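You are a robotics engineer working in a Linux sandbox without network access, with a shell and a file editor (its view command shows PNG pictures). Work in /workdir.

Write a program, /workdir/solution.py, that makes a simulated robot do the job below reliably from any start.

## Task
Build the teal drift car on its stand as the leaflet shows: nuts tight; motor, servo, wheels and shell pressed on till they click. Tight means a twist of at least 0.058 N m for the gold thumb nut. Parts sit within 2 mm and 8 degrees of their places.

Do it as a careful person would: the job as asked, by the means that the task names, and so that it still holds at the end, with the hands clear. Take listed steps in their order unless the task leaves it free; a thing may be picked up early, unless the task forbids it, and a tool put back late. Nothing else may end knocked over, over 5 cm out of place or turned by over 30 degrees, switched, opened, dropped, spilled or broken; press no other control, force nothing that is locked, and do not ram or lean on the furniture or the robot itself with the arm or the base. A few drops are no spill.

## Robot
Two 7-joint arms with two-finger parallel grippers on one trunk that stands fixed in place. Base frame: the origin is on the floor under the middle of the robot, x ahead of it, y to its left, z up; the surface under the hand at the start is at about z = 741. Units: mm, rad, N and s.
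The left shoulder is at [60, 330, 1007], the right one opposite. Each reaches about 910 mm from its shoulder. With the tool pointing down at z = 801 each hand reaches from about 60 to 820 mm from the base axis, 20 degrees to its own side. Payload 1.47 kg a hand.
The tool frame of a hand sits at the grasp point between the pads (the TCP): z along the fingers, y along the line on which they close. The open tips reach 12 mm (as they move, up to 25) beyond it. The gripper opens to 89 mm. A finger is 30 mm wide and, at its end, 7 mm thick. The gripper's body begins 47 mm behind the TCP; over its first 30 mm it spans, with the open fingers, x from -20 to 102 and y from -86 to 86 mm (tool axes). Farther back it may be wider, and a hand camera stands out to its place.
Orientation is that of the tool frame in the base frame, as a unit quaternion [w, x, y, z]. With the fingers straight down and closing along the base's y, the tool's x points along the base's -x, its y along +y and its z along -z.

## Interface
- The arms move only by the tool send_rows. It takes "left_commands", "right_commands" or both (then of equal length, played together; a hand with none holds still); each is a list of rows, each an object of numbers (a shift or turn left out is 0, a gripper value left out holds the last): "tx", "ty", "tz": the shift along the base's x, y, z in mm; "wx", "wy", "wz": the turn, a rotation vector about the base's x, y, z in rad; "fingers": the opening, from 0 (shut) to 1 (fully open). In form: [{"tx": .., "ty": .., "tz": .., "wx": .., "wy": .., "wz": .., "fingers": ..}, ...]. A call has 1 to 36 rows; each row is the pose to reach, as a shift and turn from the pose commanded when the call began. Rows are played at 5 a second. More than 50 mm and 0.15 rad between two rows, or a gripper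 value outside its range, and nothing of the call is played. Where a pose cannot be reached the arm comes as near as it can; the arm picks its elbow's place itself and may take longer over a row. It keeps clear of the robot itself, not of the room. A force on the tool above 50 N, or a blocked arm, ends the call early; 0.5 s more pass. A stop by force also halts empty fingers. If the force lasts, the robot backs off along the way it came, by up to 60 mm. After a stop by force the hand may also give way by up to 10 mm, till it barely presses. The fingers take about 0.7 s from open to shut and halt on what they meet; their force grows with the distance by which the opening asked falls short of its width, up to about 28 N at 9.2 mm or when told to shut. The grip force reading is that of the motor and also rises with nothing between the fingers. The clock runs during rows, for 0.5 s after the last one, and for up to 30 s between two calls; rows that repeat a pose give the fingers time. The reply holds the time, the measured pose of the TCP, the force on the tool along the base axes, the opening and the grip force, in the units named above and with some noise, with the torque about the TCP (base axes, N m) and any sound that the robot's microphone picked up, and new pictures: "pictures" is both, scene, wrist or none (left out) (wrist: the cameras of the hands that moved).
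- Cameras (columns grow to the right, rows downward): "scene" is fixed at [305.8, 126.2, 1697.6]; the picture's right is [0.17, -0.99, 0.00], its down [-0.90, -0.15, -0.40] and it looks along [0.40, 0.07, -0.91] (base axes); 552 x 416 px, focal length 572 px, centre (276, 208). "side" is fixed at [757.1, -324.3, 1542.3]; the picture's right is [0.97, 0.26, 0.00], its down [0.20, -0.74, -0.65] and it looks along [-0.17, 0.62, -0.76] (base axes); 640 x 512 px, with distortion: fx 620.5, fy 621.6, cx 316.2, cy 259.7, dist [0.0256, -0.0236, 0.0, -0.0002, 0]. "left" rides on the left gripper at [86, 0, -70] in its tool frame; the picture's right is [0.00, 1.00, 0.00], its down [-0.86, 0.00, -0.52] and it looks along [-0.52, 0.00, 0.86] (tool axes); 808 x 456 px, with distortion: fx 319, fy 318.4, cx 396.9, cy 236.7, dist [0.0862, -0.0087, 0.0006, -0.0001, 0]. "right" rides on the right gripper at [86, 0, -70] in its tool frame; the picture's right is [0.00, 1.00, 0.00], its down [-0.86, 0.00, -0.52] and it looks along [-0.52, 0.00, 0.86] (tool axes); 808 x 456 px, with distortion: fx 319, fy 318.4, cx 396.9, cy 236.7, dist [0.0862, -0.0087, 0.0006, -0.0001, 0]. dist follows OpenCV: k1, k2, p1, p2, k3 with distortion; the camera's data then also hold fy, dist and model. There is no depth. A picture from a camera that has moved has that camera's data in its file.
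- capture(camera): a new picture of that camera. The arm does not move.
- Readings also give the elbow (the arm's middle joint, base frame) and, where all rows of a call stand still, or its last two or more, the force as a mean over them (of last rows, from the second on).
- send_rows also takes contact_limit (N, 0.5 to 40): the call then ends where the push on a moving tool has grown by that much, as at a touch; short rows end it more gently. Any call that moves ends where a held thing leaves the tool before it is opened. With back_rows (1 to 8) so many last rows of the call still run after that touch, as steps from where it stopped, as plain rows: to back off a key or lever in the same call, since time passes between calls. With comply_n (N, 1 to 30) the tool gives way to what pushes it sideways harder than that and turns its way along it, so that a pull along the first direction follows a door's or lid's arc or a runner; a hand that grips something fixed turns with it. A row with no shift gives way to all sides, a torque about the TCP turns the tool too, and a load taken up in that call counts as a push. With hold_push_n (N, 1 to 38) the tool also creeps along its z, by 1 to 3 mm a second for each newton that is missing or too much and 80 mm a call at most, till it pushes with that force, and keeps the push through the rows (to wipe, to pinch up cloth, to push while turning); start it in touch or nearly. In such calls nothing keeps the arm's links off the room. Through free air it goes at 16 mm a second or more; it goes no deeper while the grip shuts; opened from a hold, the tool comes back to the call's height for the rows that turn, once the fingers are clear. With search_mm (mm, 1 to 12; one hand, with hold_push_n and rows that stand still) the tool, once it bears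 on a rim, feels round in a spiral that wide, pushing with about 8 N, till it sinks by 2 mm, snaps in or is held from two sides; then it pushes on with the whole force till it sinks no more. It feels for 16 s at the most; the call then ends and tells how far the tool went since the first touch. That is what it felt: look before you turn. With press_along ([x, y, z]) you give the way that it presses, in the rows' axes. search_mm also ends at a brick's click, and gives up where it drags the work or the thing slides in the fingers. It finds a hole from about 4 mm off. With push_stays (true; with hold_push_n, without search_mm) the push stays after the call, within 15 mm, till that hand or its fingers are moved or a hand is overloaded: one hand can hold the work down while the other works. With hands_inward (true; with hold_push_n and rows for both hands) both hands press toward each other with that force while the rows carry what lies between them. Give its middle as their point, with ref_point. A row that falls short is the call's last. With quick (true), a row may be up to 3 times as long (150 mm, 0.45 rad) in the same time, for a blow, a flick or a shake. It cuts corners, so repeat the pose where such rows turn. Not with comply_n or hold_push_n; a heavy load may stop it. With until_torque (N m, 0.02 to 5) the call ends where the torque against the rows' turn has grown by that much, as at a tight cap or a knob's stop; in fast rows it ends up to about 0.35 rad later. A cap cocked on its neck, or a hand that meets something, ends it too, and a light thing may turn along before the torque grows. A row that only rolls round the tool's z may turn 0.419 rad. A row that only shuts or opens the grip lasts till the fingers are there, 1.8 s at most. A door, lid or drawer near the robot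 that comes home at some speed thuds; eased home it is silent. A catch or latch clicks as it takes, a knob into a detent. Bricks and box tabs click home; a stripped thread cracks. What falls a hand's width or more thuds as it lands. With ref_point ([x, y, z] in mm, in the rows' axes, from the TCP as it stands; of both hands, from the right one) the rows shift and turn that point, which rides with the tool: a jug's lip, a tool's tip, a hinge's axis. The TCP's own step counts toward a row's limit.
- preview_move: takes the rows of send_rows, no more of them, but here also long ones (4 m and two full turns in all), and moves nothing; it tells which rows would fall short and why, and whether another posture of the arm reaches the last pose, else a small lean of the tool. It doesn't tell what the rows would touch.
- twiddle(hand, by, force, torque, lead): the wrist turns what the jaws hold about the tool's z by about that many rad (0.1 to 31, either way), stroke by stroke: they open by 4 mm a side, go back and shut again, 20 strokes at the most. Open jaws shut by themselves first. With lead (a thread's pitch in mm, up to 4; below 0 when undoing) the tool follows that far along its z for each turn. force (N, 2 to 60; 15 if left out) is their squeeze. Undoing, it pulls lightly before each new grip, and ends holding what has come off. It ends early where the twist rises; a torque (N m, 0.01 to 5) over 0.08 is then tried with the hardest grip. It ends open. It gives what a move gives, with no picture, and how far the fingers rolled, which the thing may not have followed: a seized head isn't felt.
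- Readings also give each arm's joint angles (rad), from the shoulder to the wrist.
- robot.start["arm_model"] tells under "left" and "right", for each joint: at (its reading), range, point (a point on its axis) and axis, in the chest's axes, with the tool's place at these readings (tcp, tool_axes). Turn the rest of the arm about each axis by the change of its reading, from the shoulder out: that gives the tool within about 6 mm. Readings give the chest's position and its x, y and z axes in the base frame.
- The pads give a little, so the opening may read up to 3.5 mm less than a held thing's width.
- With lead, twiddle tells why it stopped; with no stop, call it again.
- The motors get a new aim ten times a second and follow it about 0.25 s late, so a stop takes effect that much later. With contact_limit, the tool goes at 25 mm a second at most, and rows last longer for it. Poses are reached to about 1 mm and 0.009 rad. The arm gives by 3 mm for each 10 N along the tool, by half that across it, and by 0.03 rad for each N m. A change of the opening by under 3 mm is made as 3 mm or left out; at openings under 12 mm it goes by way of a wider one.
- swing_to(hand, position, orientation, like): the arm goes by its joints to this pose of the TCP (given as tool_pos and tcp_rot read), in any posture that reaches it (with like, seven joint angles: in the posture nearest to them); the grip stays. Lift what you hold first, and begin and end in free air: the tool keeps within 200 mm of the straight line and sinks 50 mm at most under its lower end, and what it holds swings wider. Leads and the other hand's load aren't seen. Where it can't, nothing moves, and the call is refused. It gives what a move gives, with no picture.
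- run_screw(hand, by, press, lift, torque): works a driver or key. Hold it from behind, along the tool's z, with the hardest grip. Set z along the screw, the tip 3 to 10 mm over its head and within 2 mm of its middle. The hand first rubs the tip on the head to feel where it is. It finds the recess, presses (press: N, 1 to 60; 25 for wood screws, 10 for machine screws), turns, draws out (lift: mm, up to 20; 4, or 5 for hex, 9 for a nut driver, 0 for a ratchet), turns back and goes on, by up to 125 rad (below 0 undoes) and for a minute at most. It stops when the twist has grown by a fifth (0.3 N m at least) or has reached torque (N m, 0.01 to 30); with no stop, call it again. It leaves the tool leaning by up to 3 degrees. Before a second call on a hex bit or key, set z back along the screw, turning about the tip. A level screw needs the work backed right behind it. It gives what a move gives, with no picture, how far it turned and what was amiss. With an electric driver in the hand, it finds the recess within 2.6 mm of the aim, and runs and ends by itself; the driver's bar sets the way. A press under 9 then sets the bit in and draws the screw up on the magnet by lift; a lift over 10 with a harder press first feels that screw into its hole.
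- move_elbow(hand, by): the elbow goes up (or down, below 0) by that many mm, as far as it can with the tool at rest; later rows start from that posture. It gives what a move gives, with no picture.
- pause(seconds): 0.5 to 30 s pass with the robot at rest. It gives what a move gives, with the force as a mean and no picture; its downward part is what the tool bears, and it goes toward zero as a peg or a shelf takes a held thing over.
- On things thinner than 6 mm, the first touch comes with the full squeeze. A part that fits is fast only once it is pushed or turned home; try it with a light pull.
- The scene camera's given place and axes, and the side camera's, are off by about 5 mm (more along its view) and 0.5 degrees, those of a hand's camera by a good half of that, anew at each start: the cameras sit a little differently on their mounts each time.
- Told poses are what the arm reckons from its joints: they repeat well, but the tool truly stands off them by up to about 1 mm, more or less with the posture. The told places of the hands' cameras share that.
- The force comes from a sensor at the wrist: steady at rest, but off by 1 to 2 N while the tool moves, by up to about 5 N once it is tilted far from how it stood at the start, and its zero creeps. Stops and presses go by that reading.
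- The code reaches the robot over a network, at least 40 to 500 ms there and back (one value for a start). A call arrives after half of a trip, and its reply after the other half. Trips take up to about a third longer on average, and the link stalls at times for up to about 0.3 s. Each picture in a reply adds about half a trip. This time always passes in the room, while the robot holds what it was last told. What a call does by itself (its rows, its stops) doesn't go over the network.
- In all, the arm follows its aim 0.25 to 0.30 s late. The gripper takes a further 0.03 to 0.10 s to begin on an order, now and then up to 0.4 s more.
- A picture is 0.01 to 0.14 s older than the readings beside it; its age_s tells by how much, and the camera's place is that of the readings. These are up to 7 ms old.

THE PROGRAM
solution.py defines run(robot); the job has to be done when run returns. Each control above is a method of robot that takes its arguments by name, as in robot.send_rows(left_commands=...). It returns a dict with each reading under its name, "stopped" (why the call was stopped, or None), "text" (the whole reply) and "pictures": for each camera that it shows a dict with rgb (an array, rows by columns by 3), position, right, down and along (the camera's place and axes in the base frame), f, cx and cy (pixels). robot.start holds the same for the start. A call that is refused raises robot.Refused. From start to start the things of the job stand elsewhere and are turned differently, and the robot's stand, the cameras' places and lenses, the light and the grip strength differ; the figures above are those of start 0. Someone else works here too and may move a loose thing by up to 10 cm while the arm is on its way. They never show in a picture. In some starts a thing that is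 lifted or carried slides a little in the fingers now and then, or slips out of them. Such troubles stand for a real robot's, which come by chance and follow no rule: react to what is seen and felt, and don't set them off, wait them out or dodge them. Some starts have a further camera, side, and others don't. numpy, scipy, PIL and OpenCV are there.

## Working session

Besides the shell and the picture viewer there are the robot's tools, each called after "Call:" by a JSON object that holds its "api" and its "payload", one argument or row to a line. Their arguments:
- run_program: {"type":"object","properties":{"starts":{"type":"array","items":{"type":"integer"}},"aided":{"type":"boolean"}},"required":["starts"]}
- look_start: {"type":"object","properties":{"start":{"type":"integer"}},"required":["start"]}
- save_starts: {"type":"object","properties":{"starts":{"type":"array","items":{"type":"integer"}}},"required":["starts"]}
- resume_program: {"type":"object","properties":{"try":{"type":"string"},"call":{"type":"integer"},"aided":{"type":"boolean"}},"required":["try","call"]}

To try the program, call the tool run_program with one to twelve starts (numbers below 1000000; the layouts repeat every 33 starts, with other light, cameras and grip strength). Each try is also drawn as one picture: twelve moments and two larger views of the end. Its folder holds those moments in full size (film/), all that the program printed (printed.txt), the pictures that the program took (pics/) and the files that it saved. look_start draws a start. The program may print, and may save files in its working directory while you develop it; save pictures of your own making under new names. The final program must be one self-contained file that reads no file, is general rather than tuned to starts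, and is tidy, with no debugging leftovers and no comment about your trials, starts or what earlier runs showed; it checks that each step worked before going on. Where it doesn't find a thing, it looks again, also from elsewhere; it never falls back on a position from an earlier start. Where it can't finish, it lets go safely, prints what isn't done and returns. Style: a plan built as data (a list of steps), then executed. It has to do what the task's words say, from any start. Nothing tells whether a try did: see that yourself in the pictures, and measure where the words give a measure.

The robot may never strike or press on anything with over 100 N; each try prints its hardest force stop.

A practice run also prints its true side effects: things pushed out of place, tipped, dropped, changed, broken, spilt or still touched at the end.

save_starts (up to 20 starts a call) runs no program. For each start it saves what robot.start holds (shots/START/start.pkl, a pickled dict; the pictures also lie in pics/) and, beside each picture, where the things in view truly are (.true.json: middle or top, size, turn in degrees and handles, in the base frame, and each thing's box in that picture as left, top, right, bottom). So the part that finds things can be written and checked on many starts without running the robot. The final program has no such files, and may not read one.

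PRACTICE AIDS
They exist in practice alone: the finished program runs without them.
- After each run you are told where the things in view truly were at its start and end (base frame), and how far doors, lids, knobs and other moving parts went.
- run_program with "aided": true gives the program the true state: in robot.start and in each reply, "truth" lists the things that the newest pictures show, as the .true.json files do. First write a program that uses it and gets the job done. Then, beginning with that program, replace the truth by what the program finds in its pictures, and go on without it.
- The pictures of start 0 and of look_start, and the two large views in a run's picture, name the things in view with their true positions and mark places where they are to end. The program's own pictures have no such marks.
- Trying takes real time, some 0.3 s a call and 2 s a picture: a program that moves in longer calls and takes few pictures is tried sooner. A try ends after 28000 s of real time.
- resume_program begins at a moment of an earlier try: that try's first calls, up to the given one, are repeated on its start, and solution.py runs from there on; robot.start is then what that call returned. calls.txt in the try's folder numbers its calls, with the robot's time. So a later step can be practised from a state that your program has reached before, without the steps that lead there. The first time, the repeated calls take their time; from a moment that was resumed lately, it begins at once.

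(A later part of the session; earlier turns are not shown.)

```bash
cd /workdir && ls && wc -l src/*.py && ls runs | tail -30
```

```text
L.py
armfit.py
build.sh
cal5.pkl
cal8r.pkl
cam0.py
col.py
dev0.py
dev1.py
dev2.py
dim_ch.py
dim_parts.py
dim_shell.py
dims.py
dv.py
ed.py
exp.py
ft.py
gridcal.py
inj.py
lib0.py
meas.py
mont.py
off.py
orth.py
pics
plot.py
runs
s0.txt
s1.txt
shots
sim.py
simr.py
solution.py
src
start0
stiff.py
t.py
t2.py
util.py
v
   205 src/a_geom.py
   178 src/b_view.py
    60 src/c_calib.py
   178 src/d_kit.py
   257 src/e_arm.py
   433 src/f_plan.py
   237 src/g_find.py
   571 src/h_steps.py
  2119 total
022_start24
022_start3
022_start4
022_start6
022_start7
023_start13
023_start14
023_start17
023_start19
023_start23
023_start35
023_start36
023_start37
023_start43
023_start44
023_start57
024_start16
024_start18
024_start2
024_start22
024_start27
024_start30
024_start31
024_start7
025_start16
025_start18
025_start2
025_start27
025_start30
025_start7
```

```bash
cd /workdir && cat src/a_geom.py src/b_view.py src/c_calib.py
```

```text
"""Builds the teal drift car on its stand, in the order of the leaflet.

Lengths are mm and angles rad; poses are 4x4 matrices in the base frame unless said otherwise.
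The car's frame has x from the bumper to the motor, z up and its origin under the chassis plate.
"""
import heapq
import itertools
import re
from dataclasses import dataclass, field, replace
from functools import lru_cache

import cv2
import numpy as np
from scipy.spatial.transform import Rotation

X, Y, Z = np.eye(3)
DEG = np.pi / 180


class Trouble(Exception):
    """A step did not go as planned."""


class Mishap(Trouble):
    """The same, and the part may have tipped over."""


# ---------------------------------------------------------------- geometry

def rot(vector):
    return cv2.Rodrigues(np.asarray(vector, float))[0]


def rotvec(matrix):
    return Rotation.from_matrix(matrix[:3, :3]).as_rotvec()


def pose(place=(0, 0, 0), turn=(0, 0, 0)):
    """A pose from a place and a rotation vector or matrix."""
    result = np.eye(4)
    result[:3, :3] = turn if np.ndim(turn) == 2 else rot(turn)
    result[:3, 3] = place
    return result


def inv(frame):
    return pose(-frame[:3, :3].T @ frame[:3, 3], frame[:3, :3].T)


def apply(frame, points):
    return np.asarray(points, float) @ frame[:3, :3].T + frame[:3, 3]


def shifted(frame, by):
    return pose(by) @ frame


def nudged(frame, step):
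    """The pose after a small step in its own axes: three mm, then three hundredths of a rad."""
    return frame @ pose(step[:3], np.asarray(step[3:6]) / 100)


def step_between(first, second):
    relative = inv(first) @ second
    return np.r_[relative[:3, 3], 100 * rotvec(relative)]


def gap(first, second):
    """Distance and angle between two poses."""
    step = step_between(first, second)
    return np.linalg.norm(step[:3]), np.linalg.norm(step[3:]) / 100


def unit(vectors):
    return vectors / (np.linalg.norm(vectors, axis=-1, keepdims=True) + 1e-12)


def orthonormal(matrix):
    left, _, right = np.linalg.svd(matrix)
    return left @ right


def heading(direction):
    return np.arctan2(direction[1], direction[0])


# ---------------------------------------------------------------- shapes

@dataclass
class Solid:
    """A convex prism given by its two end faces, corner by corner. A curved one shows no edges between them."""
    ends: np.ndarray
    colour: str
    curved: bool = False

    def at(self, frame):
        return Solid(apply(frame, self.ends), self.colour, self.curved)

    def planes(self):
        """Outward normals and offsets of the side faces, then of the two end faces."""
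        first, second = self.ends
        normals = np.vstack([np.cross(np.roll(first, -1, 0) - first, second - first),
                             [np.cross(end - end.mean(0), np.roll(end, -1, 0) - end).sum(0) for end in self.ends]])
        anchors = np.vstack([first, self.ends[:, 0]])
        normals = unit(normals * np.sign(((anchors - self.ends.mean((0, 1))) * normals).sum(1))[:, None])
        return normals, (normals * anchors).sum(1)


@dataclass
class Patch:
    """A hole or a window in a surface: its outline, the way that it faces and the colour round it."""
    outline: np.ndarray
    normal: np.ndarray
    colour: str

    def at(self, frame):
        return Patch(apply(frame, self.outline), frame[:3, :3] @ self.normal, self.colour)


def prism(outline, span, colour, axis=2, curved=False):
    """An outline drawn out along an axis; the outline is in the two axes that follow that one."""
    ends = [np.c_[outline, np.full(len(outline), level)] for level in span]
    return Solid(np.roll(np.array(ends, float), axis + 1, axis=2), colour, curved)


def block(xs, ys, zs, colour):
    return prism([(xs[0], ys[0]), (xs[1], ys[0]), (xs[1], ys[1]), (xs[0], ys[1])], zs, colour)


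def circle(centre, radius, axis, sides):
    angles = (np.arange(sides) + 0.5) * 2 * np.pi / sides
    return np.roll(centre, -axis - 1)[:2] + radius * np.c_[np.cos(angles), np.sin(angles)]


def rod(centre, radius, span, colour, axis=2):
    """A cylinder along an axis; the centre's own coordinate on that axis is not used."""
    return prism(circle(centre, radius, axis, 24 if radius > 3.5 else 12), span, colour, axis, True)


def disc(centre, radius, normal, colour):
    """A round patch that faces along one of the axes."""
    axis = int(np.argmax(abs(normal)))
    return Patch(prism(circle(centre, radius, axis, 16), [centre[axis]], colour, axis).ends[0], normal, colour)


def slab(half_x, half_y, radius, zs, colour):
    """A plate with rounded corners."""
    angles = np.linspace(0, np.pi / 2, 5)
    arcs = [np.array([sx * (half_x - radius), sy * (half_y - radius)])
            + radius * np.c_[np.cos(angles + k * np.pi / 2), np.sin(angles + k * np.pi / 2)]
            for k, (sx, sy) in enumerate(((1, 1), (-1, 1), (-1, -1), (1, -1)))]
    return prism(np.vstack(arcs), zs, colour, 2, True)


def both(half):
    return -half, half


class Shape:
    """Solids and patches with points sampled along their edges. `blurred` solids have no edges to go by."""

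    def __init__(self, solids, patches=(), blurred=(), spacing=1.0):
        self.sharp, self.patches, self.blurred = list(solids), list(patches), list(blurred)
        self.solids = self.sharp + self.blurred
        self.planes = [solid.planes() for solid in self.solids]
        self.corners = np.vstack([solid.ends.reshape(-1, 3) for solid in self.solids])
        edges = []
        for solid, (normals, _) in zip(self.sharp, self.planes):
            (first, second), paint = solid.ends, (solid.colour, solid.ends.mean((0, 1)))
            for k in range(len(first)):
                after = (k + 1) % len(first)
                edges += [(first[k], first[after], normals[k], normals[-2], False, *paint),
                          (second[k], second[after], normals[k], normals[-1], False, *paint),
                          (first[k], second[k], normals[k], normals[k - 1], solid.curved, *paint)]
        for patch in self.patches:
            edges += [(start, stop, patch.normal, 0 * X, False, patch.colour, start + stop - patch.outline.mean(0))
                      for start, stop in zip(patch.outline, np.roll(patch.outline, -1, 0))]
        starts, stops, left, right, soft, colours, insides = (np.array(column) for column in zip(*edges))
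        counts = np.maximum(1, np.round(np.linalg.norm(stops - starts, axis=1) / spacing)).astype(int)
        edge = np.repeat(np.arange(len(edges)), counts)
        share = np.concatenate([(np.arange(count) + 0.5) / count for count in counts])
        self.points = starts[edge] + share[:, None] * (stops - starts)[edge]
        self.tangents, self.soft = unit(stops - starts)[edge], soft[edge]
        self.normals = np.stack([left, right], 1)[edge]
        self.colours, self.insides = colours[edge], insides[edge]

    def hides(self, points, eye):
        """Which of the points lie behind or inside a solid, seen from the eye."""
        hidden = np.zeros(len(points), bool)
        rays = eye - points
        for normals, offsets in self.planes:
            rate, room = rays @ normals.T, offsets - 0.05 - points @ normals.T
            reach = room / np.where(abs(rate) < 1e-9, 1e-9, rate)
            enter = np.where(rate < 0, reach, 0).max(1)
            hidden |= np.maximum(enter, 0) < np.where(rate >= 0, reach, 1).min(1)
        return hidden

    def seen_edges(self, eye):
        """The edge samples that show from the eye, and which of them are on an outline."""
        facing = np.einsum('nkc,nc->nk', self.normals, unit(eye - self.points))
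        facing = facing > np.where(self.normals[:, 1].any(1), 0.03, 0.3)[:, None]
        outline = facing[:, 0] ^ facing[:, 1]
        index = np.flatnonzero(outline | (facing[:, 0] & ~self.soft))
        index = index[~self.hides(self.points[index], eye)]
        return index, outline[index]

# ---------------------------------------------------------------- pictures

PAINTS = {  # hue in degrees and how far it may stray, the least saturation, the least brightness beside the mat's
    'red': (354, 9, 0.55, 0.12), 'orange': (24.5, 7, 0.72, 0.2), 'gold': (39, 7, 0.42, 0.2), 'tan': (31, 5, 0.35, 0.2),
    'yellow': (50, 7, 0.55, 0.15), 'green': (146, 18, 0.4, 0.1), 'teal': (187, 11, 0.4, 0.1),
    'azure': (209, 7, 0.6, 0.2), 'blue': (226, 10, 0.45, 0.15), 'pink': (333, 11, 0.35, 0.15)}


class View:
    """A picture with its camera; `mount` corrects the told camera pose."""

    def __init__(self, picture, mount=np.eye(4)):
        axes = np.array([picture['right'], picture['down'], picture['along']], float).T
        self.told = pose(picture['position'], orthonormal(axes))
        self.frame = self.told @ mount
        self.rgb = np.asarray(picture['rgb'])[:, :, :3]
        self.focal = np.array([picture['f'], picture.get('fy') or picture['f']], float)
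        self.centre = np.array([picture['cx'], picture['cy']], float)
        self.dist = np.zeros(5) if picture.get('dist') is None else np.array(picture['dist'], float)
        self.size = np.array(self.rgb.shape[1::-1])
        self.screens = []

    @property
    def eye(self):
        return self.frame[:3, 3]

    def project(self, points, frame=None):
        frame = self.frame if frame is None else frame
        local = (np.asarray(points, float) - frame[:3, 3]) @ frame[:3, :3]
        flat = np.clip(local[..., :2] / np.maximum(local[..., 2:], 1e-3), -1.8, 1.8)
        x, y = flat[..., 0], flat[..., 1]
        k1, k2, p1, p2, k3 = self.dist
        r2 = x * x + y * y
        gain = 1 + r2 * (k1 + r2 * (k2 + r2 * k3))
        bent = np.stack([x * gain + 2 * p1 * x * y + p2 * (r2 + 2 * x * x),
                         y * gain + p1 * (r2 + 2 * y * y) + 2 * p2 * x * y], -1)
        return bent * self.focal + self.centre

    def on_level(self, pixels, z):
        """Where the rays through these pixels meet a level plane."""
        lens = np.array([[self.focal[0], 0, self.centre[0]], [0, self.focal[1], self.centre[1]], [0, 0, 1]])
        flat = cv2.undistortPointsIter(np.asarray(pixels, float).reshape(-1, 1, 2), lens, self.dist,
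                                       None, None, (3, 30, 1e-8)).reshape(-1, 2)
        rays = np.c_[flat, np.ones(len(flat))] @ self.frame[:3, :3].T
        return self.eye + rays * ((z - self.eye[2]) / np.minimum(rays[:, 2], -1e-3))[:, None]

    def scale(self, points):
        """Pixels for each mm at these points."""
        return self.focal[0] / np.maximum((points - self.eye) @ self.frame[:3, 2], 1)

    def shows(self, points, screens=()):
        """Which of the points are in the picture and not behind one of these screens or of its own."""
        points = np.atleast_2d(points)
        pixels = self.project(points)
        shown = ((pixels > 4) & (pixels < self.size - 5)).all(-1)
        for shape, frame in [*self.screens, *screens]:
            index = np.flatnonzero(shown)
            back = inv(frame)
            shown[index] = ~shape.hides(apply(back, points[index]), apply(back, self.eye))
        return shown

    @lru_cache(12)
    def smooth(self):
        return cv2.GaussianBlur(self.rgb.astype(np.float32), (0, 0), 0.6)

    @lru_cache(12)
    def hsv(self):
        """Hue, saturation and brightness, taken against the grey of the mat."""
        pixels = self.smooth()[::4, ::4].reshape(-1, 3)
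        top = pixels.max(1)
        grey = pixels[(np.ptp(pixels, axis=1) <= 0.3 * top) & (top >= np.median(top))]
        white = np.median(grey, axis=0) if len(grey) else np.full(3, 150, np.float32)
        return cv2.split(cv2.cvtColor(self.smooth() / white, cv2.COLOR_RGB2HSV))

    @lru_cache(60)
    def match(self, colour):
        """How well each pixel has that colour, from 0 to 1."""
        hue, saturation, value = self.hsv()
        if colour == 'black':
            tests = [(0.6 - value) / 0.2, (0.14 - saturation * value) / 0.05]
        elif colour in PAINTS:
            middle, stray, vivid, bright = PAINTS[colour]
            tests = [2 - abs((hue - middle + 180) % 360 - 180) / (0.7 * stray),
                     0.5 + (saturation - vivid) / 0.2, 2 * value / bright - 1]
        else:
            tests = [(value - 0.2) / 0.2, (0.45 - saturation) / 0.2]
        return np.clip(np.minimum.reduce(tests), 0, 1)


def profiles(image, pixels, normals, offsets, along=(-1.5, 0, 1.5)):
    """The image sampled across an edge at each pixel, averaged along the edge."""
    tangents = normals[:, ::-1] * [1, -1]
    total = 0
    for side in along:
        at = (pixels + side * tangents)[:, None] + offsets[..., None] * normals[:, None]
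        at = at.astype(np.float32)
        total = total + cv2.remap(image, at[..., 0], at[..., 1], cv2.INTER_CUBIC, borderMode=cv2.BORDER_REPLICATE)
    return total / len(along)


def find_edges(view, shape, frame, index, outline, reach):
    """Looks up to `reach` px across these edge samples: the pixels found, their normals and their weights.

    On the outline of a painted solid, an edge counts by how much of that paint ends at it.
    """
    points = apply(frame, shape.points[index])
    pixels = view.project(points)
    run = view.project(points + 0.1 * shape.tangents[index] @ frame[:3, :3].T) - pixels
    normals = unit(run)[:, ::-1] * [-1, 1]
    normals *= np.where(((view.project(apply(frame, shape.insides[index])) - pixels) * normals).sum(1) > 0, -1, 1)[:, None]
    offsets = np.arange(-np.ceil(reach) - 1.5, np.ceil(reach) + 1.6, 0.5)
    colours = profiles(view.smooth(), pixels, normals, offsets)
    change = np.linalg.norm(colours[:, 2:] - colours[:, :-2], axis=2)
    middle, level, offsets = change[:, 1:-1], cv2.blur(colours.max(2), (5, 1))[:, 2:-2], offsets[2:-2]
    strength = middle / np.sqrt(level + 15)
    worth = ((middle >= change[:, :-2]) & (middle > change[:, 2:])).astype(float)
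    for colour in set(shape.colours[index]) & set(PAINTS):
        rows = np.flatnonzero(outline & (shape.colours[index] == colour))
        if len(rows):
            inside, outside = (profiles(view.match(colour), pixels[rows], normals[rows], offsets + side)
                               for side in (-1.8, 1.8))
            worth[rows] *= np.clip(0.1 + 1.5 * (inside - outside), 0.1, 1)
    best = (np.sqrt(strength) * worth * np.exp(-0.5 * (offsets / (0.7 * reach)) ** 2)).argmax(1)
    rows = np.arange(len(points))
    before, peak, after = (change[rows, best + k] for k in range(3))
    found = offsets[best] + 0.25 * (before - after) / np.minimum(before - 2 * peak + after, -1e-6)
    weights = np.clip(strength[rows, best] - 0.25, 0, 1) * worth[rows, best] * (abs(found) <= reach)
    weights *= np.linalg.norm(run, axis=1) > 0.025 * view.scale(points)
    return pixels + np.clip(found, -reach, reach)[:, None] * normals, normals, weights


def jacobian(residuals, size):
    here = residuals(np.zeros(size))
    return here, np.array([(residuals(1e-3 * e) - here) * 1e3 for e in np.eye(size)]).T


def freedoms(axes, spread):
    """A spread given in some frame as rows for `fit_edges`; `axes` is the part's pose in that frame."""
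    return np.diag(spread) @ np.kron(np.eye(2), axes[:3, :3])


def fit_edges(views, shape, start, spread, screens=(), reaches=(5, 3, 2, 1.5), prior=None):
    """Refines a pose on the edges in the views.

    `spread` says how far the pose may be from `prior`, in the units of `nudged`; a row of it for each
    freedom that has its own direction. Returns the pose and the share of the outline that was found.
    """
    frame, prior = start, start if prior is None else prior
    rows = np.diag(spread) if np.ndim(spread) == 1 else spread
    stiffness = np.linalg.inv(rows.T @ rows + 1e-8 * np.eye(6))
    samples = []
    for view in views:
        index, outline = shape.seen_edges(apply(inv(frame), view.eye))
        shown = view.shows(apply(frame, shape.points[index]), screens)
        if shown.sum() > 8:
            samples.append((view, index[shown], outline[shown]))
    if not samples:
        return start, 0.0
    outline = np.concatenate([sample[2] for sample in samples])
    for reach in reaches:
        found = [find_edges(view, shape, frame, *sample, reach) for view, *sample in samples]
        weights = np.concatenate([f[2] for f in found])

        def residuals(step):
            moved = nudged(frame, step)
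            return np.concatenate([((view.project(apply(moved, shape.points[index])) - pixels) * normals).sum(1)
                                   for (view, index, _), (pixels, normals, _) in zip(samples, found)])

        errors, slopes = jacobian(residuals, 6)
        off, step = step_between(prior, frame), np.zeros(6)
        for tolerance in np.geomspace(reach, max(0.25 * reach, 0.4), 6):
            trust = weights * np.where(outline, 1, 0.3) / (1 + ((errors + slopes @ step) / tolerance) ** 2) ** 2
            weighted = slopes.T * trust / 0.8 ** 2
            step = -np.linalg.solve(weighted @ slopes + stiffness, weighted @ errors + stiffness @ off)
        frame, errors = nudged(frame, step), errors + slopes @ step
    return frame, float(np.mean(((weights > 0.12) & (abs(errors) < 0.9))[outline]))



# ---------------------------------------------------------------- the hand cameras' mounts

def grid_rays(view, level):
    """For base x and y, the rays (camera axes) to points on the mat's grid lines that cross that axis."""
    mat = cv2.medianBlur(view.rgb, 9).astype(np.float32)
    grey = mat.mean(2)
    even = ((grey > 0.6 * np.percentile(grey, 80)) & (np.ptp(mat, axis=2) < 0.3 * grey)
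            & (cv2.morphologyEx(grey, cv2.MORPH_GRADIENT, np.ones((7, 7))) < 0.12 * grey))
    ridge = even * (grey - cv2.GaussianBlur(view.rgb.astype(np.float32).mean(2), (0, 0), 0.7)) / (grey + 1)
    across, along = np.meshgrid(np.arange(-280, 280, 0.5), np.arange(-280, 280, 1.0))
    rays = []
    for offsets in ((across, along), (along, across)):
        points = np.stack([*offsets, 0 * along], -1) + [view.eye[0], view.eye[1], level]
        pixels = view.project(points).astype(np.float32)
        bands = cv2.remap(ridge, pixels[..., 0], pixels[..., 1], cv2.INTER_LINEAR).reshape(-1, 14, 1120)
        least = bands.reshape(-1, 2, 7, 1120).mean(2).min(1)
        bands, middles = bands.mean(1), points.reshape(-1, 14, 1120, 3).mean(1)
        row, column = np.nonzero(((bands == cv2.dilate(bands, np.ones((1, 21)))) & (least > 0.012))[:, 1:-1])
        before, peak, after = (bands[row, column + k] for k in range(3))
        share = 0.5 * (before - after) / np.minimum(before - 2 * peak + after, -1e-9)
        found = middles[row, column + 1] + share[:, None] * (middles[0, 1] - middles[0, 0])
        rays.append(unit(apply(inv(view.frame), found)))
    return rays


def calibrate(views, level):
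    """Finds how a hand camera sits off its told pose, from views of the mat's grid at about that level.

    Returns the correction, the mat's level and how many of the points found lie on the grid.
    """
    rays = [grid_rays(view, level) for view in views]
    middle = np.mean([view.eye for view in views], axis=0)

    def on_mat(values):
        frames = [nudged(view.told, values[:6]) for view in views]
        lines = []
        for axis in range(2):
            ways = np.vstack([found[axis] @ frame[:3, :3].T for found, frame in zip(rays, frames)])
            eyes = np.repeat([frame[:3, 3] for frame in frames], [len(found[axis]) for found in rays], axis=0)
            points = eyes + ways * ((level + values[6] - eyes[:, 2]) / ways[:, 2])[:, None] - middle
            lines.append(points @ rot(Z * values[7] / 100)[:, axis])
        return lines

    def residuals(values):
        return np.concatenate([(places - first + spacing / 2) % spacing - spacing / 2 for places, first, spacing
                               in zip(on_mat(values), values[8:10], values[10:12])])

    values, spacings = np.zeros(12), np.arange(44, 58, 0.1)
    for axis, places in enumerate(on_mat(values)):
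        waves = np.exp(2j * np.pi * places / spacings[:, None]).sum(1)
        best = abs(waves).argmax()
        values[[8 + axis, 10 + axis]] = spacings[best] * np.angle(waves[best]) / (2 * np.pi), spacings[best]
    stiffness = np.diag(np.r_[np.full(3, 1 / 3 ** 2), np.full(3, 1 / 0.6 ** 2), 1 / 1.5 ** 2, 1, np.full(4, 1e-6)])
    for tolerance in np.geomspace(6, 0.3, 12):
        errors, slopes = jacobian(lambda step: residuals(values + step), 12)
        weighted = slopes.T * (abs(slopes) < 1e3).all(1) / (1 + (errors / tolerance) ** 2) ** 2 / tolerance ** 2
        values -= np.linalg.solve(weighted @ slopes + stiffness, weighted @ errors + stiffness @ values)
    return nudged(np.eye(4), values[:6]), level + values[6], int((abs(residuals(values)) < 0.4).sum())
```

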